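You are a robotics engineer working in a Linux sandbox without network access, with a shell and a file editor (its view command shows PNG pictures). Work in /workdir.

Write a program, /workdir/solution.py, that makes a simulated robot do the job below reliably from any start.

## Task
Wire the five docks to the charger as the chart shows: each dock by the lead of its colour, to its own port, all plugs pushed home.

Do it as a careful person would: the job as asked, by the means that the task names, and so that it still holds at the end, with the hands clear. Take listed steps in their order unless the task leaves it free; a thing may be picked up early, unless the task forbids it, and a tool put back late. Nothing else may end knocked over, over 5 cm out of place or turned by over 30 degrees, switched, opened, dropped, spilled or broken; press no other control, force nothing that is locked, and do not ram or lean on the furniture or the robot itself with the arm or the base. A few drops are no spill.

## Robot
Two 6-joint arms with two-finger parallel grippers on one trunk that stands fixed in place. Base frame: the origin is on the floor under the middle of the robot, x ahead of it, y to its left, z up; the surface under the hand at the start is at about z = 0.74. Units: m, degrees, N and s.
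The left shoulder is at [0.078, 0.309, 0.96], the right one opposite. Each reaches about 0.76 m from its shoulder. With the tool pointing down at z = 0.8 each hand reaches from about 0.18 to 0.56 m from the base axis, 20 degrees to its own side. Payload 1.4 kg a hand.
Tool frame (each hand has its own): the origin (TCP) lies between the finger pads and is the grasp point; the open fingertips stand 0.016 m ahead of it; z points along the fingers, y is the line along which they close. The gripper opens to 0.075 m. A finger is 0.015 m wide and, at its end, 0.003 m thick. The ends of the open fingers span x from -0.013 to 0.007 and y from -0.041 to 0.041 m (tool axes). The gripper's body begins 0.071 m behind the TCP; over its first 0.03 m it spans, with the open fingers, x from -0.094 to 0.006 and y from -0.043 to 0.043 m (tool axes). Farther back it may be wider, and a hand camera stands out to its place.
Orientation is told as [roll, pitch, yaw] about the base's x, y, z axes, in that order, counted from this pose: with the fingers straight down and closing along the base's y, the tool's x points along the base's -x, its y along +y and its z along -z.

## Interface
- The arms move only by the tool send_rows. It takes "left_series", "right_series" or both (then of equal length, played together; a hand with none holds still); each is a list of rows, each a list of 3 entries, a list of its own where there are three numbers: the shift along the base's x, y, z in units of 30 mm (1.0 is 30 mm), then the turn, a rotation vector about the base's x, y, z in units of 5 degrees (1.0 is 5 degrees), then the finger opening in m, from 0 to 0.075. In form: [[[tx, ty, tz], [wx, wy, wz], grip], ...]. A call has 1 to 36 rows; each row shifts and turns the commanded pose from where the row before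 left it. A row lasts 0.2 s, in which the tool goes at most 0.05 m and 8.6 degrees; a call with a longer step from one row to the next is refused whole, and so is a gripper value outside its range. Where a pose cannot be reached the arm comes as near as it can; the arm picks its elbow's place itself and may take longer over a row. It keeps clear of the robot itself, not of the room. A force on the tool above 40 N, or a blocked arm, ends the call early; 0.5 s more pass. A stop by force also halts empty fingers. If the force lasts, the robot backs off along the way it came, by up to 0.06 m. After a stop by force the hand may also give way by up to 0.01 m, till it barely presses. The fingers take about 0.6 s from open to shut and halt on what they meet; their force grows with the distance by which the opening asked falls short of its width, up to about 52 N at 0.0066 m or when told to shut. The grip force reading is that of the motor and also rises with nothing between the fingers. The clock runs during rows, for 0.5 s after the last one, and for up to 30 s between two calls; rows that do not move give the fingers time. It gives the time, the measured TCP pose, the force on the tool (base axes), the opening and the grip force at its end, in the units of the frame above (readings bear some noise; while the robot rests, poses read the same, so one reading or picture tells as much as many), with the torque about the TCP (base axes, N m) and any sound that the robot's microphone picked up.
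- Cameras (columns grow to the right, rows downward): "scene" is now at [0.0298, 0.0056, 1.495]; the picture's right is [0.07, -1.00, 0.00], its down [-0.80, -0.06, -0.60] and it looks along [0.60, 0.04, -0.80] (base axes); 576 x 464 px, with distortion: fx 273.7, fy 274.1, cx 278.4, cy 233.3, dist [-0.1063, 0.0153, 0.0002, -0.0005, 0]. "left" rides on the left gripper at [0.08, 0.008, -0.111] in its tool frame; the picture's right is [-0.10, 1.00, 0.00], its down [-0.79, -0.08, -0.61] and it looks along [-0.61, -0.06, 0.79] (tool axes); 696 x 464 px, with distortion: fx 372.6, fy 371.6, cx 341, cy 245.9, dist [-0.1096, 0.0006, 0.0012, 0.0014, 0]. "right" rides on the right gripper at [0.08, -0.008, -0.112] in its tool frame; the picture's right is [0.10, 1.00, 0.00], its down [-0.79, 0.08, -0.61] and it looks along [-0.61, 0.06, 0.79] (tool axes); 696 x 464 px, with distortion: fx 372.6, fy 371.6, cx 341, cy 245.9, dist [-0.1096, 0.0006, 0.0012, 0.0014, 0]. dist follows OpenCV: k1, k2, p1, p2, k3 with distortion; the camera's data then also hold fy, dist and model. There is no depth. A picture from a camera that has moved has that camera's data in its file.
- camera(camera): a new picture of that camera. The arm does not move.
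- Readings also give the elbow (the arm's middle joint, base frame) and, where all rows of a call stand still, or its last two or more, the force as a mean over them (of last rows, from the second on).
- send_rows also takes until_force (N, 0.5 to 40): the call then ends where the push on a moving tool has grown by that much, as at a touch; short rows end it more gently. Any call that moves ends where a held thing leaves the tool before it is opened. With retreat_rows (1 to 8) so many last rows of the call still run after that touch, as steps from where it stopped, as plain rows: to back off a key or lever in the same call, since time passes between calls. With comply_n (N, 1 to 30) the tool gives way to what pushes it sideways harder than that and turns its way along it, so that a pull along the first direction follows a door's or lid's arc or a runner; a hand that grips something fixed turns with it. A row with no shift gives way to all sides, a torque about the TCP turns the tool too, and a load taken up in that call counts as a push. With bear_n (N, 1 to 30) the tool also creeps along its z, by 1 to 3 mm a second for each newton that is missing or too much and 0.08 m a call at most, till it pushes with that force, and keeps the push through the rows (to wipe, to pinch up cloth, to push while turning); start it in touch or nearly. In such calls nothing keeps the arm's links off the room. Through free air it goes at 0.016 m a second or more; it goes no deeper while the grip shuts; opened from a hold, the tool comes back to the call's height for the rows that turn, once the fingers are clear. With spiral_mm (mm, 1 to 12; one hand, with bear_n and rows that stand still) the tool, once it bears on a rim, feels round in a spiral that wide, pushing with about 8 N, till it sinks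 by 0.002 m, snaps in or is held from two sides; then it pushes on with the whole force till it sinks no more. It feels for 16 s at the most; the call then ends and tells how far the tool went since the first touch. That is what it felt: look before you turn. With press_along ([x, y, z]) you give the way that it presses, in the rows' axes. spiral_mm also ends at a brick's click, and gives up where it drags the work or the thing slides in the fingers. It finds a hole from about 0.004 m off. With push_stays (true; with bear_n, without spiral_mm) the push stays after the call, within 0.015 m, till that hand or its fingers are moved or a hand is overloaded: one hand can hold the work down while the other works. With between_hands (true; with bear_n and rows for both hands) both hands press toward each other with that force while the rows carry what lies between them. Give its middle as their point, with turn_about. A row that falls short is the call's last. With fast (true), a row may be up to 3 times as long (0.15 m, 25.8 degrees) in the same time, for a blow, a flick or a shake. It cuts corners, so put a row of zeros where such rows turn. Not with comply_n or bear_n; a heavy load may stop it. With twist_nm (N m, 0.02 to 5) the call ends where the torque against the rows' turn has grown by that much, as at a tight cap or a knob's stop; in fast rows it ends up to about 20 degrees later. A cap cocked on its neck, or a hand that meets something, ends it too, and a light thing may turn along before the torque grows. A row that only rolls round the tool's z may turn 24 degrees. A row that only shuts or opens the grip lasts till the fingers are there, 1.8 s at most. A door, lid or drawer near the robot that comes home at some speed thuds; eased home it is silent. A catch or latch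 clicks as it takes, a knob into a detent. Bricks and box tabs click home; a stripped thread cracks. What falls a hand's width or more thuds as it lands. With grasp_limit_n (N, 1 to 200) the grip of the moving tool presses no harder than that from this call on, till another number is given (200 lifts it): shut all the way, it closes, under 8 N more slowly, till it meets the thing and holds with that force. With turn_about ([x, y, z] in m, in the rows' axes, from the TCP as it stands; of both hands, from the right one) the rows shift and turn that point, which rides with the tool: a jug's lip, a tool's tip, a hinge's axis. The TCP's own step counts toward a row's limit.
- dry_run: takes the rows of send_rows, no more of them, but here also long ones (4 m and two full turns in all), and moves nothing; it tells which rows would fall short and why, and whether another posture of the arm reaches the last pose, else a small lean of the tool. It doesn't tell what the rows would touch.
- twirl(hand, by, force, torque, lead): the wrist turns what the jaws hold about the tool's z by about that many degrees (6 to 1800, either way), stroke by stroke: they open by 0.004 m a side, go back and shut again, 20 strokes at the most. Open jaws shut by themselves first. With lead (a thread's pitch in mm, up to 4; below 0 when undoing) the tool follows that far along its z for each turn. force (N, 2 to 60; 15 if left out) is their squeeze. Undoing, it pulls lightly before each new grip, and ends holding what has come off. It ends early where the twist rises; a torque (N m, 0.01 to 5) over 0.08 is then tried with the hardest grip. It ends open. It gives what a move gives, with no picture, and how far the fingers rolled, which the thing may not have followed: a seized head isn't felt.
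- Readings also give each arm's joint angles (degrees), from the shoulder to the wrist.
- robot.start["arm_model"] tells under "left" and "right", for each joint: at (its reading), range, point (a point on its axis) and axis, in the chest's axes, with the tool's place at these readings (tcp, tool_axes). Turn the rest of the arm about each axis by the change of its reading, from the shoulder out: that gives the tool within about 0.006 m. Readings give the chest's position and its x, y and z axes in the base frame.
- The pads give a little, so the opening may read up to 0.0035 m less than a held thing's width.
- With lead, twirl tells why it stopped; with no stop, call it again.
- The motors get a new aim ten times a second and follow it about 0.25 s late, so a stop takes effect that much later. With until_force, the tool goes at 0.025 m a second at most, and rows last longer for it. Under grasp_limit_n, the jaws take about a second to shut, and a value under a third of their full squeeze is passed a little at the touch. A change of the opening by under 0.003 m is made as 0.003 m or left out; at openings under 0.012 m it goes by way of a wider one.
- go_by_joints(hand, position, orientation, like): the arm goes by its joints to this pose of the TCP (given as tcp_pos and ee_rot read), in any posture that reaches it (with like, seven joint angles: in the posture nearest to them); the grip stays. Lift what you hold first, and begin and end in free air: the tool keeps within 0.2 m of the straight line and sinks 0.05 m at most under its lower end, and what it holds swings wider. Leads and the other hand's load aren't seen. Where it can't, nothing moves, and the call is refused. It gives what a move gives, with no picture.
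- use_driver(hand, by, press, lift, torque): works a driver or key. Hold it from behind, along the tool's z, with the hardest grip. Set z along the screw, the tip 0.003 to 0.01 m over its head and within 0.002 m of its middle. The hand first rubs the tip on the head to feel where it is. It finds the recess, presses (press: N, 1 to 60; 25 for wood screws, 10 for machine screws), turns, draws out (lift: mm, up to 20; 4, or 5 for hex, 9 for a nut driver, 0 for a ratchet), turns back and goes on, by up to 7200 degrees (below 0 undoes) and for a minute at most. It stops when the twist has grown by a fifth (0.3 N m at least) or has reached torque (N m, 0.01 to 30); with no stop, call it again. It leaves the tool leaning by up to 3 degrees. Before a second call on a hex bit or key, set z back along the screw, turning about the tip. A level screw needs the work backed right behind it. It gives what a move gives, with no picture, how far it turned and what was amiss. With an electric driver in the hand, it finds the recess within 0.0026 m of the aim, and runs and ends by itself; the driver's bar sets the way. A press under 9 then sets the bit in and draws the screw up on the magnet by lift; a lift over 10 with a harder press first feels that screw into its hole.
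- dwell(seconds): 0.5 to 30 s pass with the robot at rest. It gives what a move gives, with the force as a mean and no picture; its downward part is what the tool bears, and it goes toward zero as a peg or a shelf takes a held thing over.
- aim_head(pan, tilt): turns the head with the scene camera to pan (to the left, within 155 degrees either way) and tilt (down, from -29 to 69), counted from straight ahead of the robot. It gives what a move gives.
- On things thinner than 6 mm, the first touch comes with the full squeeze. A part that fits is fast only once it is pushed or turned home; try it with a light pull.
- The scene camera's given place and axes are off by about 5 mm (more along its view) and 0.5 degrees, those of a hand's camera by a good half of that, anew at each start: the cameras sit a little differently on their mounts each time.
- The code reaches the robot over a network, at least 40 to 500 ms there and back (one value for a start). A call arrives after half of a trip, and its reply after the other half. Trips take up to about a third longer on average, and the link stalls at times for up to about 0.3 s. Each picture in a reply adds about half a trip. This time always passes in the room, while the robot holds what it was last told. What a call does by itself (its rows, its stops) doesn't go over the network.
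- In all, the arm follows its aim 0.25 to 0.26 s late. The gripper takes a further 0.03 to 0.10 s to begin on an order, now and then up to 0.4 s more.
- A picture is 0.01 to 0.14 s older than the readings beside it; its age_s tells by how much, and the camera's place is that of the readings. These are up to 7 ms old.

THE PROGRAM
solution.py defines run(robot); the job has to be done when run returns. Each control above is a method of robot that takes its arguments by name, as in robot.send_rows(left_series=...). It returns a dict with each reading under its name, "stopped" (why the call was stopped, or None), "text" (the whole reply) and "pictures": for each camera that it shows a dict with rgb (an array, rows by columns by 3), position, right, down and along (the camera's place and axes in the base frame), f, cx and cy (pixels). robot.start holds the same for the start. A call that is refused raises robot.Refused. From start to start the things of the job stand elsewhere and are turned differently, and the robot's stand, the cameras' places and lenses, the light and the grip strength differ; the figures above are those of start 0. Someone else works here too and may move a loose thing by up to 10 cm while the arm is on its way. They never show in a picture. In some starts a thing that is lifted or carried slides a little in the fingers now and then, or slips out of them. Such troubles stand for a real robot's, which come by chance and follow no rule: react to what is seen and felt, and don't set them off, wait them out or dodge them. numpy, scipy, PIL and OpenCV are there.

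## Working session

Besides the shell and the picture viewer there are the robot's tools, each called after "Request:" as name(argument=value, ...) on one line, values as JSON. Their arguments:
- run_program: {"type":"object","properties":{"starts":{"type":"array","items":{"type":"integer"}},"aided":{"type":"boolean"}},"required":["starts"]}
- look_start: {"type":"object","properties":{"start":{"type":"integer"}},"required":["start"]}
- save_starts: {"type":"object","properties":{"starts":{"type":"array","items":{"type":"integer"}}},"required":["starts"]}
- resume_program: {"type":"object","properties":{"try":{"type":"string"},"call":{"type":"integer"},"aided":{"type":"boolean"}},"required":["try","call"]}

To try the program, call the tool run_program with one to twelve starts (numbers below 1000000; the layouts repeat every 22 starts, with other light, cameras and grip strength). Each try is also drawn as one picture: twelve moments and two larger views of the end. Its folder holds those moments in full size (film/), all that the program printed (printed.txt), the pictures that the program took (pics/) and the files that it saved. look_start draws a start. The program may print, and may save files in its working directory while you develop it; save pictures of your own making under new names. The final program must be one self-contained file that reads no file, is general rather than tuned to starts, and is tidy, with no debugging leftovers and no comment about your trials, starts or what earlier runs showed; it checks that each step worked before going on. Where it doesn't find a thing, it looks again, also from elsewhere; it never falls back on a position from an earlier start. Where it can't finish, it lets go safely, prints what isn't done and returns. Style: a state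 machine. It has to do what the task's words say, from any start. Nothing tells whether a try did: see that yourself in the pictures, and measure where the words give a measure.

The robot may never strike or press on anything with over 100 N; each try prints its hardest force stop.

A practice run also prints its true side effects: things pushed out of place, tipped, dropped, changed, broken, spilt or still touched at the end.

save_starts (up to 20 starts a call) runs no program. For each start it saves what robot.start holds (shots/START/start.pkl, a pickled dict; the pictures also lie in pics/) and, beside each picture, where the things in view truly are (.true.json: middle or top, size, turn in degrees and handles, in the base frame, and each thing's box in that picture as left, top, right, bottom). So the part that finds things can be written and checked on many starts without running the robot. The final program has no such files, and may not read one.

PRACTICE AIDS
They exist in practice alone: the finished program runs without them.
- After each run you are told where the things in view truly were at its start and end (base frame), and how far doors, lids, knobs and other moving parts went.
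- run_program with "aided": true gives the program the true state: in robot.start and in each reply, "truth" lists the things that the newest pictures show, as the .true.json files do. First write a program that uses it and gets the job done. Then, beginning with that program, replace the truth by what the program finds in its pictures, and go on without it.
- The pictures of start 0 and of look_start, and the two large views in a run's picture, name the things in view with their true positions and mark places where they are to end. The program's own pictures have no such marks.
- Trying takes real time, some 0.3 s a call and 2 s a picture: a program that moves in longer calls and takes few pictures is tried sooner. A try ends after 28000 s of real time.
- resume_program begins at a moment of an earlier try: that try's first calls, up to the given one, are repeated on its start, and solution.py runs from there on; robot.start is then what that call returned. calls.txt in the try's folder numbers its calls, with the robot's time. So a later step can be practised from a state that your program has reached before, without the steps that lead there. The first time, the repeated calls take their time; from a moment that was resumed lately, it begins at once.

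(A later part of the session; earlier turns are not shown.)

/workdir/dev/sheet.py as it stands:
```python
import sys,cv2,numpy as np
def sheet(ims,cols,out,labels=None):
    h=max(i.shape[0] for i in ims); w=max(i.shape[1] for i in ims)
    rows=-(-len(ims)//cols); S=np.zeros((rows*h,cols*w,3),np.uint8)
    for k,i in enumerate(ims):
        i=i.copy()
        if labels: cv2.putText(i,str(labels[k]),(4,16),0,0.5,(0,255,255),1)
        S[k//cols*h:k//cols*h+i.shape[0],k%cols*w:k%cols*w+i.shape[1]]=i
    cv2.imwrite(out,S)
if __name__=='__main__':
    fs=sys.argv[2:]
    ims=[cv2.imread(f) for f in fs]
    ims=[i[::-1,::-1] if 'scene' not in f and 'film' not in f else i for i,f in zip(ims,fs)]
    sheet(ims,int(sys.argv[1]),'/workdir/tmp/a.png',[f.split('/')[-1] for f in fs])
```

```bash
cd /workdir && cat src/p3_head.py src/p4_hand.py
```

```text
# ----------------------------------------------------------------------------
# The things of the job, and what the head camera tells about them.
# ----------------------------------------------------------------------------

COUNT = 5
SOCKET_HEIGHT = TABLE + 0.034
DOCK = np.array([0.09, 0.074, 0.056])           # depth, width, height
CHARGER = np.array([0.09, 0.195, 0.06])
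PORT_PITCH = 0.036
CHART_LEAN = 28 * DEG
HEADER_TINT = np.array([-0.35, -0.17])
PALETTE = {"red": (130, 36, 30), "pink": (120, 70, 88), "yellow": (158, 130, 25),
           "green": (40, 105, 52), "blue": (28, 55, 112)}
COLOURS = list(PALETTE)

CELL = 0.002
MAP = np.stack(np.meshgrid(np.arange(0.16, 0.8, CELL), np.arange(-0.75, 0.75, CELL), [0.0],
                           indexing="ij"), -1)[:, :, 0]


def blur(image, sigma):
    return cv2.GaussianBlur(image.astype(np.float32), (0, 0), sigma)


def disc(radius):
    return cv2.getStructuringElement(cv2.MORPH_ELLIPSE, (2 * radius + 1,) * 2)


def tint(rgb):
    """Colour without its brightness, as a point in the plane; grey is at the origin."""
    r, g, b = np.moveaxis(np.log(np.asarray(rgb, np.float32) + 6), -1, 0)
    return np.stack([(r - g) * 0.707, (r + g - 2 * b) * 0.408], -1)


def along(hue, colour, spread):
    """How much of a colour each tint holds; zero where its hue is another."""
    share = hue @ colour / (colour @ colour)
    return share * (share * length(colour) > length(hue) * np.cos(spread))


def peaks(score, floor, spacing, most):
    """Indices of the highest local maxima, each at least a spacing from the others."""
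    score, found = score.copy(), []
    while len(found) < most and score.max() > floor:
        at = np.array(np.unravel_index(score.argmax(), score.shape))
        found.append(at)
        low, high = np.maximum(at - spacing, 0), at + spacing + 1
        score[low[0]:high[0], low[1]:high[1]] = -np.inf
    return found


def table_tint(view):
    middle = MAP[60:180:4, 250:500:4].reshape(-1, 3) + EZ * TABLE
    colours = view.sample(view.rgb, middle[view.sees(middle)][None])[0]
    return np.median(tint(colours), 0), np.median(colours.sum(1))


def window_mean(image, xs, ys):
    """Mean of a table map over a window given in metres from each cell."""
    (x0, x1), (y0, y1) = np.round(np.array([xs, ys]) / CELL).astype(int)
    mean = cv2.blur(image.astype(np.float32), (y1 - y0 + 1, x1 - x0 + 1), anchor=(0, 0))
    return ndimage.shift(mean, (-x0, -y0), order=0)


def find_fixtures(view):
    """Middles of the front foot edges of the charger and the docks, and the docks' white."""
    ground, bright = table_tint(view)
    top = view.sample(view.rgb, MAP + EZ * TABLE)
    hue, light = tint(blur(top, 1)) - ground, top.sum(-1) / bright
    plain = (length(hue) < 0.09) & (light > 0.4)
    dark = (light < 0.45) & (length(hue) < 0.45) & (light > 0)
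    white = (hue[..., 1] > 0.08) & (length(hue - [0.08, 0.2]) < 0.2) & (light > 0.45)

    half = CHARGER[1] / 2
    score = (window_mean(dark, (0.002, 0.03), (-half, half))
             + window_mean(dark, (0.05, 0.08), (-half, half))
             - window_mean(dark, (-0.03, -0.002), (-half, half))
             - window_mean(dark, (0.002, 0.03), (half, half + 0.02)) / 2
             - window_mean(dark, (0.002, 0.03), (-half - 0.02, -half)) / 2)
    score[window_mean(plain, (-0.1, -0.02), (-half, half)) < 0.4] = 0
    found = peaks(score, 1.0, 1, 1)
    if not found:
        raise Setback("no charger in view")
    charger = MAP[tuple(found[0])] + EZ * TABLE

    half = DOCK[1] / 2
    score = (window_mean(white, (0.002, 0.02), (-half, half))
             + window_mean(white, (-0.018, -0.004), (-0.008, 0.008)) / 2
             - window_mean(white, (-0.02, -0.002), (0.016, half)) / 2
             - window_mean(white, (-0.02, -0.002), (-half, -0.016)) / 2
             - window_mean(white, (-0.06, -0.03), (-half, half)))
    score[window_mean(plain, (-0.1, -0.03), (-half, half)) < 0.4] = 0
    score[MAP[..., 0] > charger[0] + CHARGER[0] / 2] = 0
    found = peaks(score, 1.05, np.array([40, 35]), COUNT)
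    if len(found) < COUNT:
        raise Setback(f"only {len(found)} docks in view")
    docks = np.array(sorted((MAP[tuple(at)] + EZ * TABLE for at in found), key=lambda p: -p[1]))
    return charger, docks, np.median([tint(top[i + 3:i + 25, j - 12:j + 13]) for i, j in found], (0, 1, 2))


def blobs(mask, least):
    """Pixel lists (column, row) of the mask's parts, the largest first."""
    count, labels, stats, _ = cv2.connectedComponentsWithStats(mask.astype(np.uint8))
    order = sorted(range(1, count), key=lambda k: -stats[k, cv2.CC_STAT_AREA])
    return [np.argwhere(labels == k)[:, ::-1] for k in order if stats[k, cv2.CC_STAT_AREA] >= least]


def chart_boards(view, white):
    """Head-on pictures of what lies under each bar of the chart header's colour."""
    header = along(tint(blur(view.rgb, 1.0)) - white, HEADER_TINT, 17 * DEG) > 0.3
    header = cv2.morphologyEx(header.astype(np.uint8), cv2.MORPH_CLOSE, disc(4))
    for bar in blobs(cv2.morphologyEx(header, cv2.MORPH_OPEN, disc(2)), 400):
        corners = cv2.boxPoints(cv2.minAreaRect(bar))
        corners = corners[np.argsort(corners[:, 0])]
        left, right = view.on_plane(corners.reshape(2, 2, 2).mean(1), 2, TABLE + 0.25)
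        across = right - left
        down = np.cross(across, EZ) * np.sin(CHART_LEAN) - EZ * length(across) * np.cos(CHART_LEAN)
        s, t = np.meshgrid(np.linspace(-0.05, 1.05, 440), np.linspace(0, 1.1, 440))
        yield view.sample(view.rgb, left + s[..., None] * across + t[..., None] * down, cv2.INTER_CUBIC)


def dark_strokes(grey, radius):
    paper = cv2.morphologyEx(grey, cv2.MORPH_CLOSE, disc(radius))
    return (paper - grey) / (paper + 20)


def light_strokes(grey, radius):
    return cv2.morphologyEx(np.log(grey + 25), cv2.MORPH_TOPHAT, disc(radius))


def chart_rows(board, white):
    """For each row of the chart its swatch's tint and the ink of its name and its number."""
    hue = tint(blur(board, 1.5)) - white
    patches = blobs(cv2.morphologyEx((length(hue) > 0.22).astype(np.uint8), cv2.MORPH_OPEN, disc(6)), 350)
    patches = [p for p in patches if len(p) < 1600]
    columns = [[q for q in patches if abs(q[:, 0].mean() - p[:, 0].mean()) < 10] for p in patches]
    column = sorted(max(columns, key=len, default=[]), key=lambda p: p[:, 1].mean())[:COUNT]
    if len(column) < COUNT:
        return None
    middles = np.array([p[:, 1].mean() for p in column])
    pitch = np.median(np.diff(middles))
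    even = np.arange(COUNT) * pitch + np.median(middles - np.arange(COUNT) * pitch)
    if abs(even - middles).max() > pitch / 5:
        return None
    ink = dark_strokes(board.mean(-1).astype(np.float32), 6)
    rows = []
    for patch, middle in zip(column, even):
        def band(share):
            return ink[int(middle - share * pitch):int(middle + share * pitch) + 1]
        rows.append((np.median(hue[patch[:, 1], patch[:, 0]], 0),
                     band(0.33)[:, 26:patch[:, 0].min() - 8], band(0.42)[:, 345:400]))
    return rows


def glyph(ink, size, trim=(0, 0)):
    """Writing cut to its outline and brought to one size, with unit contrast."""
    spans = []
    for profile in (np.sort(ink, 0)[-4:].mean(0), ink.mean(1) if size[0] > size[1] else ink.max(1)):
        inked = np.nonzero(profile >= 0.6 * profile.min() + 0.4 * profile.max())[0]
        spans.append(np.array([inked[0] - 0.5, inked[-1] + 0.5]))
    xs, ys = spans[0] + np.array(trim) * np.ptp(spans[0]), spans[1]
    grid = np.meshgrid(*(np.linspace(*(s + np.ptp(s) * np.array([-2, 2]) / n), n, dtype=np.float32)
                         for s, n in zip((xs, ys), size)))
    image = blur(cv2.remap(ink, *grid, cv2.INTER_LINEAR), 1.2)
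    image -= image.mean(1, keepdims=True) if size[0] > size[1] else image.mean()
    return image.ravel() / (length(image.ravel()) + 1e-9)


def likeness(written, labels, size):
    """How well each piece of writing matches each label, allowing for a loose cut."""
    cuts = list(itertools.product(np.linspace(-2, 2, 5) / size[0], repeat=2))
    ours = np.array([[glyph(ink, size, cut) for cut in cuts] for ink in written])
    return (ours @ np.array([glyph(ink, size) for ink in labels]).T).max(1)


def best_match(scores):
    """The one-to-one match with the highest score, and its lead over the next best."""
    orders = np.array(list(itertools.permutations(range(len(scores)))))
    totals = scores[np.arange(len(scores)), orders].sum(1)
    second, first = np.argsort(totals)[-2:]
    return orders[first], totals[first] - totals[second]


# ----------------------------------------------------------------------------
# What the hand cameras tell: sockets, the arms' true geometry, and plugs.
# ----------------------------------------------------------------------------

FINE = 0.0004
FINGERTIP = np.array([0.0052, 0, 0.0156])
OPEN_TIPS = FINGERTIP + np.outer([-1, 1], EY) * (OPEN / 2 + 0.0019)


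def face_grid(centre, half_width, below, above):
    """Points on an upright face around a centre, in the order of a head-on picture."""
    ys = np.arange(round(half_width / FINE), -round(half_width / FINE) - 1, -1) * FINE
    zs = np.arange(round(above / FINE), -round(below / FINE) - 1, -1) * FINE
    return centre + ys[None, :, None] * EY + zs[:, None, None] * EZ


def top_of(score, grid):
    """The point of a grid where a score peaks, between its cells, and that score."""
    i, j = np.array(np.unravel_index(score[1:-1, 1:-1].argmax(), np.array(score.shape) - 2)) + 1
    point = grid[i, j].copy()
    for low, high, step in ((score[i - 1, j], score[i + 1, j], grid[i + 1, j] - point),
                            (score[i, j - 1], score[i, j + 1], grid[i, j + 1] - point)):
        point += step * np.clip((high - low) / max(4 * score[i, j] - 2 * (low + high), 1e-9), -1, 1)
    return point, score[i, j]


class Socket:
    """A dock's socket or one of the charger's ports, with the writing above it."""

    def __init__(self, point, in_dock):
        self.first_guess, self.point, self.in_dock = point, point.copy(), in_dock
        self.sightings = []

    def ink(self, view, grid):
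        grey = view.sample(view.rgb.mean(-1).astype(np.float32), grid, cv2.INTER_CUBIC).clip(0)
        return (dark_strokes if self.in_dock else light_strokes)(blur(grey, 0.7), 7)

    def find(self, view, reach):
        """The socket's pixel in a view, sought within a reach of where it should be."""
        grid = face_grid(self.point, reach + 0.012, reach + 0.012, reach + 0.012)
        grid, rim = (grid[::2, ::2], 15) if self.in_dock else (grid, 30)
        if self.in_dock:
            grey = blur(view.sample(view.rgb.max(-1).astype(np.float32), grid), 0.7)
            y, z = np.meshgrid(*[np.arange(-12, 13) * 2 * FINE] * 2)
            ring = (abs(np.hypot(y / 0.0085, z / 0.0062) - 1) < 0.1).astype(np.uint8)
            score = 1 - blur(grey, 2.2) / (cv2.erode(grey, ring) + 1e-3) - 40 / (cv2.erode(grey, ring) + 40) / 2
        else:
            y, z = np.meshgrid(np.arange(-24, 25) * FINE, np.arange(-15, 16) * FINE)
            outline = np.exp(-(np.maximum(abs(y) - 0.0068, abs(z) - 0.0032) / 0.0008) ** 2)
            ink = np.pad(self.ink(view, grid), ((15, 15), (24, 24)))
            score = cv2.matchTemplate(ink, outline.astype(np.float32), cv2.TM_CCOEFF_NORMED)
        inner = np.s_[rim:-rim, rim:-rim]
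        point, best = top_of(score[inner], grid[inner])
        view.best = best
        if best < (0.25 if self.in_dock else 0.75) or not view.sees(point, 12):
            return None
        if self.in_dock:
            grid = face_grid(point, 0.008, 0.006, 0.006)
            grey = view.sample(view.rgb.max(-1).astype(np.float32), grid)
            weight = (grey.min() * 0.35 + np.median(grey) * 0.65 - grey).clip(0)
            point = np.average(grid.reshape(-1, 3), 0, weight.ravel() + 1e-9)
        return view.project(point)

    def face_points(self, centre, rim=0.0):
        half = DOCK[1] / 2 - 0.003 if self.in_dock else PORT_PITCH / 2
        return face_grid(centre, half + rim, 0.008 + rim, 0.024 + rim)

    def learn_face(self):
        """Averages the sightings from nearest ahead into a head-on picture of the face."""
        def slant(sighting):
            ray = self.point - sighting[1].origin
            return length(ray) ** 2 / ray[0]
        inks = [self.ink(view, self.face_points(view.on_plane(uv, 0, self.point[0])))
                for _, view, uv in sorted(self.sightings, key=slant)[:3]]
        self.face = np.median(inks, 0)
        self.label = self.face[12:42] if self.in_dock else self.face[2:42, 25:-25]


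class Survey:
    """Fits the arms' models, the head's mount and the sockets' places to all sightings."""

    def __init__(self, arms, head, charger, docks):
        self.arms, self.head = arms, head
        self.feet = head.project(np.vstack([docks, charger]))
        lift = EZ * (SOCKET_HEIGHT - TABLE)
        self.docks = [Socket(foot + lift, True) for foot in docks]
        self.ports = [Socket(charger + lift + EY * PORT_PITCH * (COUNT // 2 - k), False) for k in range(COUNT)]
        self.sockets = self.docks + self.ports
        self.mount, self.tips = np.zeros(6), {}

    def place_head(self, view, mount=None):
        mount = self.mount if mount is None else mount
        view.origin, view.axes = view.told[0] + view.told[1] @ mount[3:], view.told[1] @ spin(mount[:3])
        return view

    def fit(self):
        groups = []
        for arm in self.arms:
            seen = [(k, view, uv) for k, socket in enumerate(self.sockets)
                    for owner, view, uv in socket.sightings if owner is arm]
            if seen:
                index, views, uv = zip(*seen)
                q = np.array([view.q for view in views])
                same = np.array([[a is b for a in views] for b in views], float)
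                count = same.sum(1, keepdims=True)
                shared = np.eye(len(q)) - same / count * (1 - 1 / np.sqrt(1 + count * 9))
                groups.append((arm, views[0], list(index), np.array(uv), q, np.array([v.slack for v in views]),
                               arm.linkage.weight_torque(q), arm.linkage.forward(q)[0].mean(0), shared / 0.4))

        def unpack(x):
            return x[:6] * np.repeat([0.8 * DEG, 0.006], 3), x[6:36].reshape(-1, 3) / 1000, \
                MODEL_PRIOR + x[36:].reshape(len(groups), -1) * MODEL_DOUBT

        def misfit(x):
            mount, points, models = unpack(x)
            feet = points[[*range(COUNT), COUNT + COUNT // 2]] - EZ * (SOCKET_HEIGHT - TABLE)
            errors = [x[:6], x[36:], (points[:, 2] - SOCKET_HEIGHT) / 0.0003,
                      (np.diff(points[COUNT:], axis=0) + EY * PORT_PITCH) / 0.0001,
                      (self.place_head(self.head, mount).project(feet) - self.feet) / 0.8]
            for (arm, lens, index, uv, q, slack, load, told, weight), model in zip(groups, models):
                tcp, axes = arm.true_pose(q, slack, model, load)
                errors.append((tcp.mean(0) - told) / 0.005)
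                origin, axes = arm.camera_pose(tcp, axes, model)
                off = weight @ (lens.pixels(apply(np.swapaxes(axes, 1, 2), points[index] - origin)) - uv)
                if arm in self.tips:
                    origin, axes = arm.camera_in_tool(model)
                    off = np.vstack([off, lens.pixels((OPEN_TIPS - origin) @ axes) - self.tips[arm]])
                errors.append(off / (1 + (off / 4) ** 2) ** 0.25)
            return np.concatenate([e.ravel() for e in errors])

        start = np.r_[np.zeros(6), np.ravel([s.point for s in self.sockets]) * 1000,
                      np.ravel([(group[0].model - MODEL_PRIOR) / MODEL_DOUBT for group in groups])]
        result = least_squares(misfit, start, method="lm", ftol=1e-4, max_nfev=1500)
        self.mount, points, models = unpack(result.x)
        self.place_head(self.head)
        for group, model in zip(groups, models):
            group[0].model = model
        for socket, point in zip(self.sockets, points):
            socket.point = point
            for arm, view, _ in socket.sightings:
                arm.place(view)
        return result.cost

    def find_fingertips(self, arm, views):
        """Notes where the open fingers end: they alone are dark in all the views."""
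        grey = np.percentile([view.rgb.mean(-1) for view in views], 85, axis=0)
        tips = []
        for corner in views[0].project(views[0].tool[0] + OPEN_TIPS @ views[0].tool[1].T).astype(int) - 22:
            patch = grey[corner[1]:corner[1] + 45, corner[0]:corner[0] + 45]
            for finger in blobs(patch < np.percentile(patch, [5, 80]).mean(), 100)[:1]:
                end = finger[:, 1].min()
                if end > 0 and finger[:, 1].max() == 44:
                    tips.append(corner + [finger[finger[:, 1] <= end + 2, 0].mean(), end])
        if len(tips) == 2:
            self.tips[arm] = np.array(tips)

    def sight(self, arm, view, sockets, reach):
        """Notes those of the sockets that the view shows clear of the fingers."""
        found = 0
        for socket in sockets:
            ray = socket.point - view.origin
            face = socket.face_points(socket.point)[::10, ::10]
            if (view.sees(face, 5).all() and length(ray) < min(0.36, 1.7 * ray[0])
                    and not behind_fingers(view, face).any()):
                uv = socket.find(view, reach)
                if uv is not None:
                    socket.sightings.append((arm, view, uv))
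                    found += 1
        return found


def face_shift(view, sockets, hidden):
    """How far the faces round some sockets show from where the arm's model has them."""
    rim, total, strength = 0.008, 0, 0
    n = round(rim / FINE)
    for socket in sockets:
        grid = socket.face_points(socket.point, rim)
        clear = (view.sample(hidden, grid) < 0.1) & view.sees(grid, 2) & ~behind_fingers(view, grid, 0.002)
        clear = cv2.erode(clear.astype(np.uint8), disc(3)).astype(np.float32)
        ink, face = socket.ink(view, grid) * clear, socket.face.astype(np.float32)
        face = face - blur(face, 8)
        total = total + cv2.matchTemplate(ink, face, cv2.TM_CCORR)
        strength = strength + np.array([(ink[n:-n, n:-n] ** 2).sum(), ((face * clear[n:-n, n:-n]) ** 2).sum()])
    return top_of(total / (np.sqrt(strength.prod()) + 1e-6), face_grid(np.zeros(3), rim, rim, rim))


def behind_fingers(view, points, margin=0.004):
    """Whether the hand may hide these points from its own camera."""
    tcp, axes = view.tool
    eye, rays = (view.origin - tcp) @ axes, (points - view.origin) @ axes
    x, y, z = np.moveaxis(eye + rays * (eye[0] / np.maximum(-rays[..., :1], 1e-6)), -1, 0)
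    side = abs(y) - view.width / 2
    return (z < -0.06) | ((z < 0.016 + margin) & (side > -margin) & (side < margin + 0.004 + 0.4 * (0.016 - z)))
```

```bash
cd /workdir && cat src/p5_plug.py src/p6_plan.py
```

```text
# ----------------------------------------------------------------------------
# Plugs: found roughly from the head, then fitted to their outline in a hand's view.
# ----------------------------------------------------------------------------

BODY, THICK = 0.027, 0.011
NOSE = BODY / 2 + 0.01                          # from the body's middle to the metal tip's end
WIDTH = {"flat": 0.017, "small": 0.013}
LYING = TABLE + THICK / 2
SIGNS = np.array(list(itertools.product((-1, 1), repeat=3)))
RING = np.stack([np.zeros(8), np.cos(np.arange(8) * np.pi / 4), np.sin(np.arange(8) * np.pi / 4)], -1)
BOOT = np.vstack([RING * 0.0036 - EX * x for x in (BODY / 2, BODY / 2 + 0.0085)])
CORD = np.vstack([RING * 0.003 - EX * (BODY / 2 + 0.008), RING * 0.0045 - EX * 0.04 - EZ * 0.002])


class Eye:
    """Tells the leads' colours in one camera, given how it shows the docks and the table."""

    def __init__(self, white, ground, colours):
        self.white, self.ground, self.colours = white, ground - white, np.array(colours)

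    def shares(self, rgb):
        """For each lead, how much of its colour each pixel has."""
        hue, colours = tint(rgb) - self.white - self.ground, self.colours - self.ground
        lean = hue @ colours.T / length(colours)
        return ((lean / length(colours)) * (lean == lean.max(-1, keepdims=True))
                * (lean > length(hue)[..., None] * np.cos(30 * DEG)))

    def cover(self, view, lead):
        """How much of each pixel the lead covers."""
        rgb = blur(view.rgb, 0.6)
        mask = (self.shares(rgb)[..., lead] > 0.42).astype(np.uint8)
        mask = cv2.morphologyEx(cv2.morphologyEx(mask, cv2.MORPH_OPEN, disc(1)), cv2.MORPH_CLOSE, disc(1))
        basis = np.array([[0.707, -0.707, 0], [0.408, 0.408, -0.816]])
        colour = np.exp(self.colours[lead] @ basis)
        chroma = rgb @ ((colour - colour.mean()) / np.exp(self.white @ basis)).astype(np.float32)
        low, high = cv2.erode(chroma, disc(3)), cv2.dilate(chroma, disc(3))
        edge = (chroma - low) / (high - low + 1e-3)
        return np.maximum(cv2.erode(mask, disc(2)), edge * cv2.dilate(mask, disc(1)))


class Plug:
    """A plug's place; its own x points to its tip."""

    def __init__(self, centre, yaw, width, tilt=0.0):
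        self.centre, self.yaw, self.width, self.tilt = np.array(centre, float), wrap(yaw), width, tilt
        self.roll = 0.0

    @property
    def axes(self):
        return turn(2, self.yaw) @ turn(0, self.roll) @ turn(1, -self.tilt)

    @property
    def kind(self):
        return min(WIDTH, key=lambda kind: abs(WIDTH[kind] - self.width))

    @property
    def tip(self):
        return self.centre + self.axes[:, 0] * NOSE

    def misfit(self, view, pixels, cover):
        """Difference between a lead's cover of some pixels and this plug's outline."""
        half = np.array([BODY, self.width, THICK]) / 2
        body = (SIGNS[:, None] * (half - 0.0007 * (1 - np.eye(3)))).reshape(-1, 3)
        layers = []
        metal = SIGNS * [0.005, half[1] - 0.002, 0.0028] + EX * (NOSE - 0.005)
        from_ahead = (view.origin - self.centre) @ self.axes[:, 0] > half[0]
        for part in (body, BOOT, CORD, metal)[:3 + from_ahead]:
            uv = view.project(self.centre + part @ self.axes.T)
            hull = uv[cv2.convexHull(uv.astype(np.float32), returnPoints=False)[:, 0]]
            out = (np.roll(hull, -1, 0) - hull)[:, ::-1] * [1, -1]
            out /= length(out)[:, None] + 1e-9
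            layers.append(np.clip(0.5 - (pixels @ out.T - (hull * out).sum(1)).max(1) / 3, 0, 1))
        solid = np.maximum(layers[0], layers[1])
        least = solid * (1 - layers[3]) if from_ahead else solid
        return cover - np.clip(cover, least, np.maximum(solid, layers[2])), solid


def window(view, cover, point, radius):
    """Every other pixel round a point, and the cover there."""
    r = radius * view.lens[0, 0] / max((point - view.origin) @ view.axes[:, 2], 0.08)
    rows, columns = np.indices(cover.shape)
    pixels = np.stack([columns, rows], -1)[(rows + columns) % 2 == 0]
    pixels = pixels[length(pixels - view.project(point)) < r]
    return pixels.astype(float), cover[pixels[:, 1], pixels[:, 0]]


def fit_plug(guess, doubt, sights):
    """Refines a plug in (view, cover) pairs; doubt: of its x, y, z, yaw, width and tilt.

    Gives the plug and the share of its outline that the pictures contradict.
    """
    windows = [(view, *window(view, cover, guess.centre, 0.028)) for view, cover in sights]

    def plug(x):
        x = x * doubt
        new = Plug(guess.centre + guess.axes @ x[:3], guess.yaw + x[3], guess.width + x[4], guess.tilt + x[5])
        new.roll = guess.roll
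        return new

    def misfit(x):
        return np.concatenate([plug(x).misfit(*w)[0] for w in windows] + [x])

    best = plug(least_squares(lambda x: misfit(x - 1), np.ones(6), diff_step=1e-3, max_nfev=25, xtol=1e-3).x - 1)
    errors, inside = map(np.concatenate, zip(*(best.misfit(*w) for w in windows)))
    return best, (errors ** 2 * np.where(errors < 0, 1, 0.25)).sum() / max(inside.sum(), 1)


def plugs_in_view(view, cover, near, reach):
    """The plugs of one lead that lie on the table within a reach of a place."""
    steps = np.arange(-reach, reach, 0.001)
    grid = np.stack(np.meshgrid(near[0] + steps, near[1] + steps, [LYING], indexing="ij"), -1)[:, :, 0]
    flat = view.sample(cover, grid)
    bulk = blur(flat, 5) * cv2.dilate(cv2.erode(flat, disc(5)), disc(2))
    found = []
    for at in peaks(bulk, 0.5, 22, 3):
        centre = grid[tuple(at)]
        close = length(grid - centre) < 0.022
        centre = np.average(grid[close], 0, cv2.morphologyEx(flat, cv2.MORPH_OPEN, disc(5))[close])
        pixels = window(view, cover, centre, 0.032)
        guesses = [Plug(centre, yaw, 0.015) for yaw in np.arange(0, 360, 15) * DEG]
        errors = np.array([(guess.misfit(view, *pixels)[0] ** 2).sum() for guess in guesses])
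        ends = (errors.argmin(), (errors.argmin() + 12) % 24)
        plug, error = min((fit_plug(guesses[k], [.005, .005, 1e-5, 15 * DEG, .002, 1 * DEG], [(view, cover)])
                           for k in ends), key=lambda fit: fit[1])
        plug.error = error
        if error < 0.25:
            found.append(plug)
    return found


class Tabletop:
    """The head's view of the table: its extent, where the leads run and their loose plugs."""

    def __init__(self, view, eye, hiding):
        free = np.ones(view.rgb.shape[:2], np.uint8)
        for low, high in hiding:
            corners = view.project((low + high) / 2 + SIGNS * (high - low) / 2)
            cv2.fillConvexPoly(free, cv2.convexHull(corners.round().astype(np.int32)), 0)
        points = MAP + EZ * LYING
        top, free = view.sample(view.rgb, points, cv2.INTER_CUBIC), view.sample(free, points, cv2.INTER_NEAREST)
        plain = (length(tint(blur(top, 1.5)) - eye.white - eye.ground) < 0.08) & (top.sum(-1) > 120)
        plain = cv2.morphologyEx(plain.astype(np.uint8), cv2.MORPH_CLOSE, disc(5))
        surface = np.zeros_like(plain)
        parts = blobs(cv2.morphologyEx(plain, cv2.MORPH_OPEN, disc(8)), 1)
        if not parts:
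            raise Setback("no table in view")
        cv2.fillConvexPoly(surface, cv2.convexHull(parts[0].astype(np.int32)), 1)
        self.inland = cv2.distanceTransform(np.pad(surface, 1), cv2.DIST_L2, 3)[1:-1, 1:-1] * CELL
        self.shares = ((eye.shares(top) - 0.15) / 0.85).clip(0, 1) * (surface * free)[..., None]
        self.plugs = [self.find_plugs(share) for share in np.moveaxis(self.shares, -1, 0)]

    @staticmethod
    def find_plugs(share):
        found = []
        for at in peaks(blur(share, 2.2), 0.6, 14, 3):
            centre = MAP[tuple(at)]
            for _ in range(3):
                weight = share * (length(MAP - centre) < 0.017)
                centre = np.average(MAP.reshape(-1, 3), 0, weight.ravel())
            near = length(MAP - centre) < 0.05
            offsets, weight = MAP[near] - centre, share[near]
            yaws = np.arange(0, 360, 5) * DEG
            x, y, _ = np.moveaxis(offsets @ turn(2, yaws), -1, 0)
            body = (abs(x) < BODY / 2 + 0.002) & (abs(y) < 0.008)
            tail = (x < -BODY / 2) & (x > -0.035) & (abs(y) < 0.005)
            best = ((body + tail * 1.0 - (x > BODY / 2 + 0.003)) @ weight).argmax()
            width = weight @ ((abs(x[best]) < 0.01) & (abs(y[best]) < 0.016)) * CELL ** 2 / 0.02
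            found.append(Plug(centre + EZ * LYING, yaws[best], width))
            found[-1].peak = blur(share, 2.2)[tuple(at)]
        return found


# ----------------------------------------------------------------------------
# Room to move: clearances, routes, grips and places to set a plug down.
# ----------------------------------------------------------------------------

PUSH_PITCH = 43 * DEG                           # keeps the hand off both the table and the socket's face
PITCH_RANGE = np.array([35, 53]) * DEG
HOVER = 0.055
LEASH = 0.43                                    # how far apart the ends of a cord may be taken
FINGER_SECTIONS = [(.002, .012, .003), (-.010, .007, .005), (.002, -.004, .009), (-.020, -.008, .010),
                   (-.002, -.025, .017), (-.035, -.025, .017), (-.005, -.05, .024), (-.035, -.05, .024),
                   (-.06, -.055, .024)]         # tool x, tool z, thickness
PALM = ([(x, y, -.086, .017) for x in (-.079, -.044, -.009) for y in (-.04, -.014, .014, .04)]
        + [(x, y, z, .007) for x in (-.087, -.001) for y in (-.05, .05) for z in (-.078, -.094)]
        + [(-.044, 0, -.125, .035), (-.044, 0, -.166, .04), (.08, 0, -.111, .022), (.04, 0, -.115, .012)])
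TRUNK = np.array([[[-.3, -.48, 0], [.17, .48, .852]], [[-.1, -.06, 0], [.08, .06, 1.6]],
                  [[0, .23, 0], [.135, .38, 1.0]], [[0, -.38, 0], [.135, -.23, 1.0]]])


def hand_spheres(opening):
    fingers = [(x, side * (opening + t) / 2, z, t / 2) for x, z, t in FINGER_SECTIONS for side in (-1, 1)]
    spheres = np.array(fingers + PALM)
    return spheres[:, :3], spheres[:, 3]


def gap(points, radii, boxes):
    """The least distance between any of some spheres (last but one axis) and some boxes."""
    least = np.full(points.shape[:-2], np.inf)
    for low, high in boxes:
        outside = np.maximum(np.maximum(low - points, points - high), 0)
        least = np.minimum(least, (length(outside) - radii).min(-1))
    return least


def box(point, low, high):
    return np.array([point + low, point + high])


def fixture_boxes(charger, docks):
    """Boxes round the charger, the docks, what stands in them and the chart behind."""
    boxes = [box(charger, -CHARGER * [0, .5, 0], CHARGER * [1, .5, 1]),
             box(charger, [0.02, -0.12, 0], [0.07, 0.12, 0.004]),
             box(charger, [0.075, -0.6, 0], [0.4, 0.6, 0.35])]
    for foot in docks:
        boxes += [box(foot, -DOCK * [0, .5, 0], DOCK * [1, .5, 1]),
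                  box(foot, [0.022, -0.025, 0], [0.072, 0.025, 0.27]),
                  box(foot, [-0.02, -0.01, 0], [0, 0.01, 0.004])]
    return boxes


def room(arm, tcp, axes, opening, boxes):
    """Clearance of the hand and forearm at true poses; below zero also where out of reach."""
    tcp, axes = np.broadcast_arrays(tcp[..., None], axes)
    shape, tcp, axes = tcp.shape[:-2], tcp[..., 0].reshape(-1, 3), axes.reshape(-1, 3, 3)
    q, margin = arm.joints_for(tcp, axes)
    result, fine = np.full(len(q), -1.0), margin > 2.5 * DEG
    centres, radii = hand_spheres(opening)
    read_tcp, read_axes, joints, _ = arm.linkage.forward(q[fine])
    hand = tcp[fine, None] + centres @ np.swapaxes(axes[fine], 1, 2)
    forearm = joints[:, None, 3] + np.array([0, .2, .4])[:, None] * (joints[:, None, 2] - joints[:, None, 3])
    own = gap(read_tcp[:, None] + centres @ np.swapaxes(read_axes, 1, 2), radii, TRUNK)
    result[fine] = np.min([gap(hand, radii, boxes), gap(forearm, 0.05, boxes), np.where(own > 0, own + 0.02, -1),
                           (hand[..., 2] - radii)[:, -len(PALM):].min(1) - TABLE], 0)
    return result.reshape(shape)


def by_joints(arm, poses):
    """Rows through some poses with the joints moving evenly between them."""
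    knots = np.array([arm.linkage.inverse(p - arm.model[SHIFT], a)[0] for p, a in poses])
    spans = [max(abs(b - a).max() / (6 * DEG), 1e-6) for a, b in zip(knots, knots[1:])]
    spans = np.r_[0, np.cumsum(np.maximum(spans, length(np.diff([p for p, _ in poses], axis=0)) / 0.03))]
    marks = np.r_[np.linspace(0, spans[-1], int(spans[-1]) + 3)[1:-1], spans[-1] - np.array([.3, .08, 0]) * min(spans[-1] / 2, 1)]
    tcp, axes, _, _ = arm.linkage.forward(np.stack([np.interp(marks, spans, q) for q in knots.T], -1))
    return tcp + arm.model[SHIFT], axes


def route(arm, goal, boxes, anchor=None):
    """Rows to a pose that keep clear of all, and within a cord's length of its anchor."""
    start = arm.pose
    ends = [room(arm, *pose, arm.grip, boxes) for pose in (start, goal)]
    if ends[1] < 0:
        raise Setback(f"the {arm.side} hand has no room where it is to go")
    lifts = [EZ * up - EX * back for up in (0, 0.04, 0.09, 0.16, 0.24) for back in (0, 0.04, 0.09)]
    ways = sorted(itertools.product(lifts, repeat=2), key=lambda pair: length(pair[0]) + length(pair[1]))
    middle = np.array([0.33, (start[0][1] + goal[0][1]) / 2, 0.96]), tool_axes(0, 0)
    for wanted, detour, (rise, fall) in itertools.product((0.022, 0.008), ([], [middle]), ways):
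        poses = [start, (start[0] + rise, start[1]), *detour, (goal[0] + fall, goal[1]), goal]
        for tcp, axes in (arm.sweep(poses, 0.03, 6.5 * DEG), by_joints(arm, poses)):
            way_out, way_in = length(tcp - start[0]), length(tcp - goal[0])
            needed = np.minimum(wanted, np.minimum(ends[0] + way_out / 4, ends[1] + way_in / 4) - 0.003)
            floor = np.minimum(TABLE + 0.055, np.minimum(start[0][2] + way_out / 3, goal[0][2] + way_in / 3) - 0.004)
            leash = np.inf if anchor is None else max(LEASH, length(np.array([start[0], goal[0]]) - anchor).max()) + 0.01
            if ((tcp[:, 2] >= floor).all() and (anchor is None or length(tcp - anchor).max() < leash)
                    and arm.joints_for(tcp, axes)[1].min() > 0.6 * DEG
                    and abs(np.diff(arm.joints_for(tcp, axes)[0], axis=0)).max(initial=0) < 30 * DEG
                    and (room(arm, tcp, axes, arm.grip, boxes) >= needed).all()):
                return tcp, axes
    raise Setback(f"the {arm.side} hand finds no clear way")


class Grip:
    """A way to hold a lying plug by its sides: from behind or (flipped) from its tip."""

    def __init__(self, arm, pitch, flipped=False, roll=0.0):
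        self.arm, self.pitch, self.flipped, self.roll = arm, pitch, flipped, roll

    @property
    def can_push(self):
        return self.pitch >= PITCH_RANGE[0] and not self.flipped and not self.roll

    def pose(self, centre, yaw, height=0.0025):
        """The tool's pose with the fingertips at a height above the plug's underside."""
        heading = np.asarray(yaw) + np.pi * self.flipped
        axes = tool_axes(heading, self.pitch, self.roll)
        behind = 0.007 - 0.005 * self.pitch / PUSH_PITCH
        return centre - turn(2, heading)[..., 0] * behind + EZ * (height - THICK / 2) - axes @ FINGERTIP, axes

    def room(self, centre, yaw, boxes):
        tcp, axes = self.pose(centre, yaw)
        return np.minimum(*(room(self.arm, tcp + EZ * up, axes, 0.032, boxes) for up in (0, HOVER)))



def all_grips(arms):
    """Every grip, the plainer ones first."""
    return [Grip(arm, pitch * DEG, flipped, roll * DEG) for roll in (0, 14, -14) for flipped in (False, True)
            for pitch in (43, 38, 48, 0, 15, 28) for arm in arms]
```

```bash
cd /workdir && cat src/p7_job.py dev/dbg.py dev/data.py; ls dev tmp runs
```

```text
# ----------------------------------------------------------------------------
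# The job as a state machine: each state does one step, checks it and names the next.
# ----------------------------------------------------------------------------

HEAD_POSES = [(0, 54), (18, 50), (-18, 50), (8, 44), (-8, 58)]
SURVEY_POSES = [(0, 28, 0, 0.24), (24, 36, -13, 0.21), (-24, 36, 13, 0.21), (0, 42, 0, 0.19)]
STAGES = np.stack(np.meshgrid(np.arange(0.27, 0.62, 0.015), np.arange(-0.66, 0.661, 0.03), [LYING],
                              indexing="ij"), -1)
HEADINGS = np.arange(-180, 180, 15) * DEG
MOST_TRIES = 9


class End:
    """One end of a lead and the socket it belongs in."""

    def __init__(self, lead, kind, socket, name):
        self.lead, self.kind, self.socket, self.name = lead, kind, socket, name
        self.other = self.plug = None
        self.seated, self.tries, self.tows = False, 0, 0

    @property
    def home(self):
        return Plug(self.socket.point - EX * BODY / 2, 0, WIDTH[self.kind])

    @property
    def place(self):
        return self.home.centre if self.seated or self.plug is None else self.plug.centre


class Wiring:
    def __init__(self, robot):
        self.robot = robot
        self.arms = [Arm(robot, side) for side in SIDES]
        self.fixtures, self.ends, self.reach = [], [], {}
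        self.arm = self.end = self.held = self.head_pose = None
        self.looks = self.setbacks = 0

    def run(self):
        state = self.find_layout
        while state:
            try:
                state = state()
            except (Setback, self.robot.Refused) as trouble:
                print(f"{state.__name__}: {trouble}")
                self.setbacks += 1
                state = self.recover if self.setbacks < 60 else self.report

    # -- helpers

    def obstacles(self, arm):
        others = [box(other.pose[0], [-0.14, -0.09, -0.02], [0.11, 0.09, 0.3]) for other in self.arms if other is not arm]
        plugs = [box(end.socket.point, [-0.04, -0.009, -0.006], [0, 0.009, 0.006]) for end in self.ends if end.seated]
        return self.fixtures + others + plugs

    def go(self, arm, pose):
        anchor = self.end.other.place if self.held is not None and self.end.other.seated else None
        arm.travel(*route(arm, pose, self.obstacles(arm), anchor))
        arm.settle()

    def park(self, arms):
        for arm in arms:
            place = np.array([0.22, 0.5 * np.sign(arm.linkage.base[1]), 1.0])
            if length(arm.pose[0] - place) > 0.02:
                self.go(arm, (place, tool_axes(0, 0)))

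    def head_view(self, number):
        pan, tilt = pose = HEAD_POSES[number % len(HEAD_POSES)]
        if pose != self.head_pose:
            self.robot.aim_head(pan=pan, tilt=tilt)
            self.head_pose = pose
        return View(self.robot.camera(camera="scene")["pictures"]["scene"])

    def look_at(self, arm, point, yaw, pitch, roll, distance):
        """A hand's view with a point below the fingertips, or None if there is no room for it."""
        origin, camera = arm.camera_in_tool()
        target = origin + distance * camera @ [0, -np.sin(17 * DEG), np.cos(17 * DEG)]
        for share, lower in itertools.product((1, 0.6, 0.3), (0, 8, 16, 24)):
            axes = tool_axes(yaw * share * DEG, (pitch - lower) * DEG, roll * DEG)
            pose = point - axes @ target, axes
            if room(arm, *pose, arm.grip, self.obstacles(arm)) > 0.026:
                self.go(arm, pose)
                return arm.look()
        return None

    def cover(self, view, lead):
        return self.eyes[view.arm].cover(view, lead)

    # -- states: finding things

    def find_layout(self):
        self.park(self.arms)
        self.looks += 1
        head = self.head_view(self.looks - 1)
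        charger, docks, self.white = find_fixtures(head)
        self.fixtures = fixture_boxes(charger, docks)
        self.survey = Survey(self.arms, head, charger, docks)
        return self.measure_sockets

    def measure_sockets(self):
        survey, views = self.survey, {arm: [] for arm in self.arms}
        for arm in self.arms:
            docks = sorted(survey.docks, key=lambda dock: abs(dock.point[1] - arm.linkage.base[1]))
            docks = [dock for dock in docks if dock is docks[0] or dock.point[1] * arm.linkage.base[1] > 0]
            for target in docks + [survey.ports[COUNT // 2]]:
                for pose in SURVEY_POSES:
                    view = self.look_at(arm, target.point, *pose)
                    if view is None:
                        continue
                    group = [target] if target.in_dock else survey.ports
                    reach = 0.015 if not target.in_dock else 0.025 if len(views[arm]) > 1 else 0.042
                    if survey.sight(arm, view, group, reach):
                        views[arm].append(view)
                        survey.fit()
                        survey.sight(arm, view, [s for s in survey.docks if s not in group], 0.008)
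            if len(views[arm]) < 4:
                raise Setback(f"the {arm.side} hand sees too few sockets")
            survey.find_fingertips(arm, views[arm])
            self.park([arm])
        survey.fit()
        if min(len(socket.sightings) for socket in survey.sockets) < 2:
            raise Setback("a socket was not found")
        for socket in survey.sockets:
            socket.learn_face()
        feet = np.array([socket.point for socket in survey.sockets]) - EZ * (SOCKET_HEIGHT - TABLE)
        self.fixtures = fixture_boxes(feet[COUNT + COUNT // 2], feet[:COUNT])
        self.survey_views = views
        return self.read_chart

    def read_chart(self):
        survey, names, numbers, tints = self.survey, [], [], []
        for number in range(len(HEAD_POSES)):
            head = self.head_view(number)
            rows = next(filter(None, (chart_rows(board, self.white) for board in chart_boards(head, self.white))), None)
            if rows is None:
                continue
            tints.append([row[0] for row in rows])
            names.append(likeness([row[1] for row in rows], [dock.label for dock in survey.docks], (110, 16)))
            numbers.append(likeness([row[2] for row in rows], [port.label for port in survey.ports], (16, 22)))
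            (docks, sure_name), (ports, sure_number) = best_match(np.mean(names, 0)), best_match(np.mean(numbers, 0))
            if min(sure_name, sure_number) > 0.25 / len(names):
                break
        else:
            raise Setback("the chart cannot be read")
        colours = np.mean(tints, 0)
        self.eyes = {"head": Eye(self.white, table_tint(survey.head)[0], colours)}
        for arm, views in self.survey_views.items():
            faces = [view.sample(view.rgb, face_grid(dock.point - EZ * 0.008, 0.02, 0.008, 0))
                     for dock in survey.docks for owner, view, _ in dock.sightings if owner is arm]
            self.eyes[arm] = Eye(np.median(tint(faces), (0, 1, 2)), np.median([table_tint(v)[0] for v in views], 0), colours)
        for lead, (dock, port) in enumerate(zip(docks, ports)):
            name = colour_name(colours[lead])
            print(f"chart: the {name} lead joins dock {dock + 1} and port {port + 1}, from the left")
            flat = End(lead, "flat", survey.ports[port], f"the {name} lead's charger plug")
            small = End(lead, "small", survey.docks[dock], f"the {name} lead's dock plug")
            flat.other, small.other = small, flat
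            self.ends += [flat, small]
        self.looks = 0
        return self.choose

import pickle, copy
np.set_printoptions(precision=4,suppress=True,linewidth=220)
def say(*a): print(*a,file=open('say.txt','a'))
class Rec:
    """robot wrapper: counts calls, keeps truth"""
    def __init__(s,robot): s.r=robot; s.start=robot.start; s.Refused=robot.Refused; s.n=0; s.truth={}; s.log=[]; s.pics=[]
    def __getattr__(s,name):
        f=getattr(s.r,name)
        def g(**k):
            r=f(**k); s.n+=1
            for t in r.get('truth') or []: s.truth[t['name']]=t
            if r.get('stopped'): say('STOP',r['stopped'])
            if r.get('heard'): say('HEARD',r['heard'])
            return r
        return g
def tr(robot,name):
    t=robot.truth.get(name)
    if t: say('   truth',name,t['centre'],t['yaw'],t['tilt'])
    return t
def go(A,p,R,tag='go',**k):
    p=np.array(p,float); A.move((p,R),**k); rep(A,p,R,tag)
def rep(A,p,R,tag):
    pp,RR=A.pose; say(tag,A.side,'#%d'%A.robot.n,p,'err',((pp-p)*1e3).round(1),(spin_between(RR,R)/DEG).round(1),'F',A.reply[A.side+'_contact_force'],'w',A.width)
def T(y,p,r=0): return tool_axes(y*DEG,p*DEG,r*DEG)
CAL0={'left': [-0.000715, -0.013241, 0.008592, -0.010227, 0.003539, -0.018569, 0.003173, -0.001595, 0.000231, -0.004638, -0.014363, -0.000589, 0.004551, 0.001162, 0.001274, 0.00384, 0.001396, 0.000524, 0.0, 0.001745, 0.0, -0.0, 0.001242, 0.000614, 0.005619, 0.000425, 0.0], 'right': [-0.001831, -0.015819, -0.002902, 0.088681, -0.005294, 0.072135, 0.028257, -0.003252, -0.004753, -3e-05, -0.010557, -0.000781, -9.1e-05, 0.002093, 0.001332, 0.00384, 0.001396, 0.000524, 0.0, 0.001745, 0.0, 0.0, 0.001738, 0.003448, 0.007808, -0.000311, 0.0]}
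import pickle,sys,glob,os
for f in sorted(glob.glob('/workdir/src/p*.py')): exec(compile(open(f).read(),f,'exec'))
sys.path.insert(0,'/workdir/dev')
from sheet import sheet
np.set_printoptions(precision=4,suppress=True,linewidth=200)
LAY=pickle.load(open('/workdir/tmp/lay.pkl','rb'))
STARTS=[1,2,3,4,6,8,9,10,13,17]
class Fake:
    def __init__(s,start): s.start=start
def load(k):
    D=pickle.load(open(f'/workdir/runs/024_start{k}/data.pkl','rb')); out=dict(scene=[],left=[],right=[],d=D['d'],start=D['start'])
    out['arms']={s:Arm(Fake(D['start']),s) for s in SIDES}
    for s,tag,p in D['log']:
        p['rgb']=cv2.imdecode(p['rgb'],1)
        if s=='scene': v=View(p)
        else:
            v=View.__new__(View); v.__dict__.update(p); out['arms'][s].place(v)
        v.tag=tag; out[s].append(v)
    return out
def bgr(a): return np.ascontiguousarray(a[...,::-1])
dev:
a1.py
a10.py
a11.py
a12.py
a13.py
a2.py
a3.py
a4.py
a5.py
a6.py
a7.py
a8.py
a9.py
base.py
cal0.py
data.py
dbg.py
e1.py
e2.py
e3.py
e4.py
e5.py
geo.py
kin.py
mkres.py
plot.py
sfm.py
sfm2.py
sfm3.py
sfm4.py
sfm5.py
sfm6.py
sfm7.py
sheet.py
x1.py
x2.py
x3.py
x4.py
x5.py
x6.py
x7.py
x8.py
x_base.py
y1.py
y2.py
y3.py
y4.py
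y5.py
z1.py
z2.py

runs:
003_start18
004_start0
005_start0
005_start5
006_start0
007_start0
008_start0
009_start0
010_start0
011_start0
012_start0
013_start0
014_start0
015_start0
015_start11
016_start0
016_start11
017_start0
018_start0
019_start0
020_start0
021_start0
022_start0
023_start1
023_start3
024_start1
024_start10
024_start13
024_start17
024_start2
024_start3
024_start4
024_start6
024_start8
024_start9
025_start9
026_start9

tmp:
a.png
b.png
cal0.pkl
lay.pkl
sc0.png
sc1.png
sc2.png
sc3.png
sfm0.pkl
sfm1.pkl
sfm2.pkl
sfm3.pkl
sfm5.pkl
t1.py
t10.py
t2.py
t3.py
t4.py
t5.py
t6.py
t7.py
t8.py
t9.py
v1.py
```

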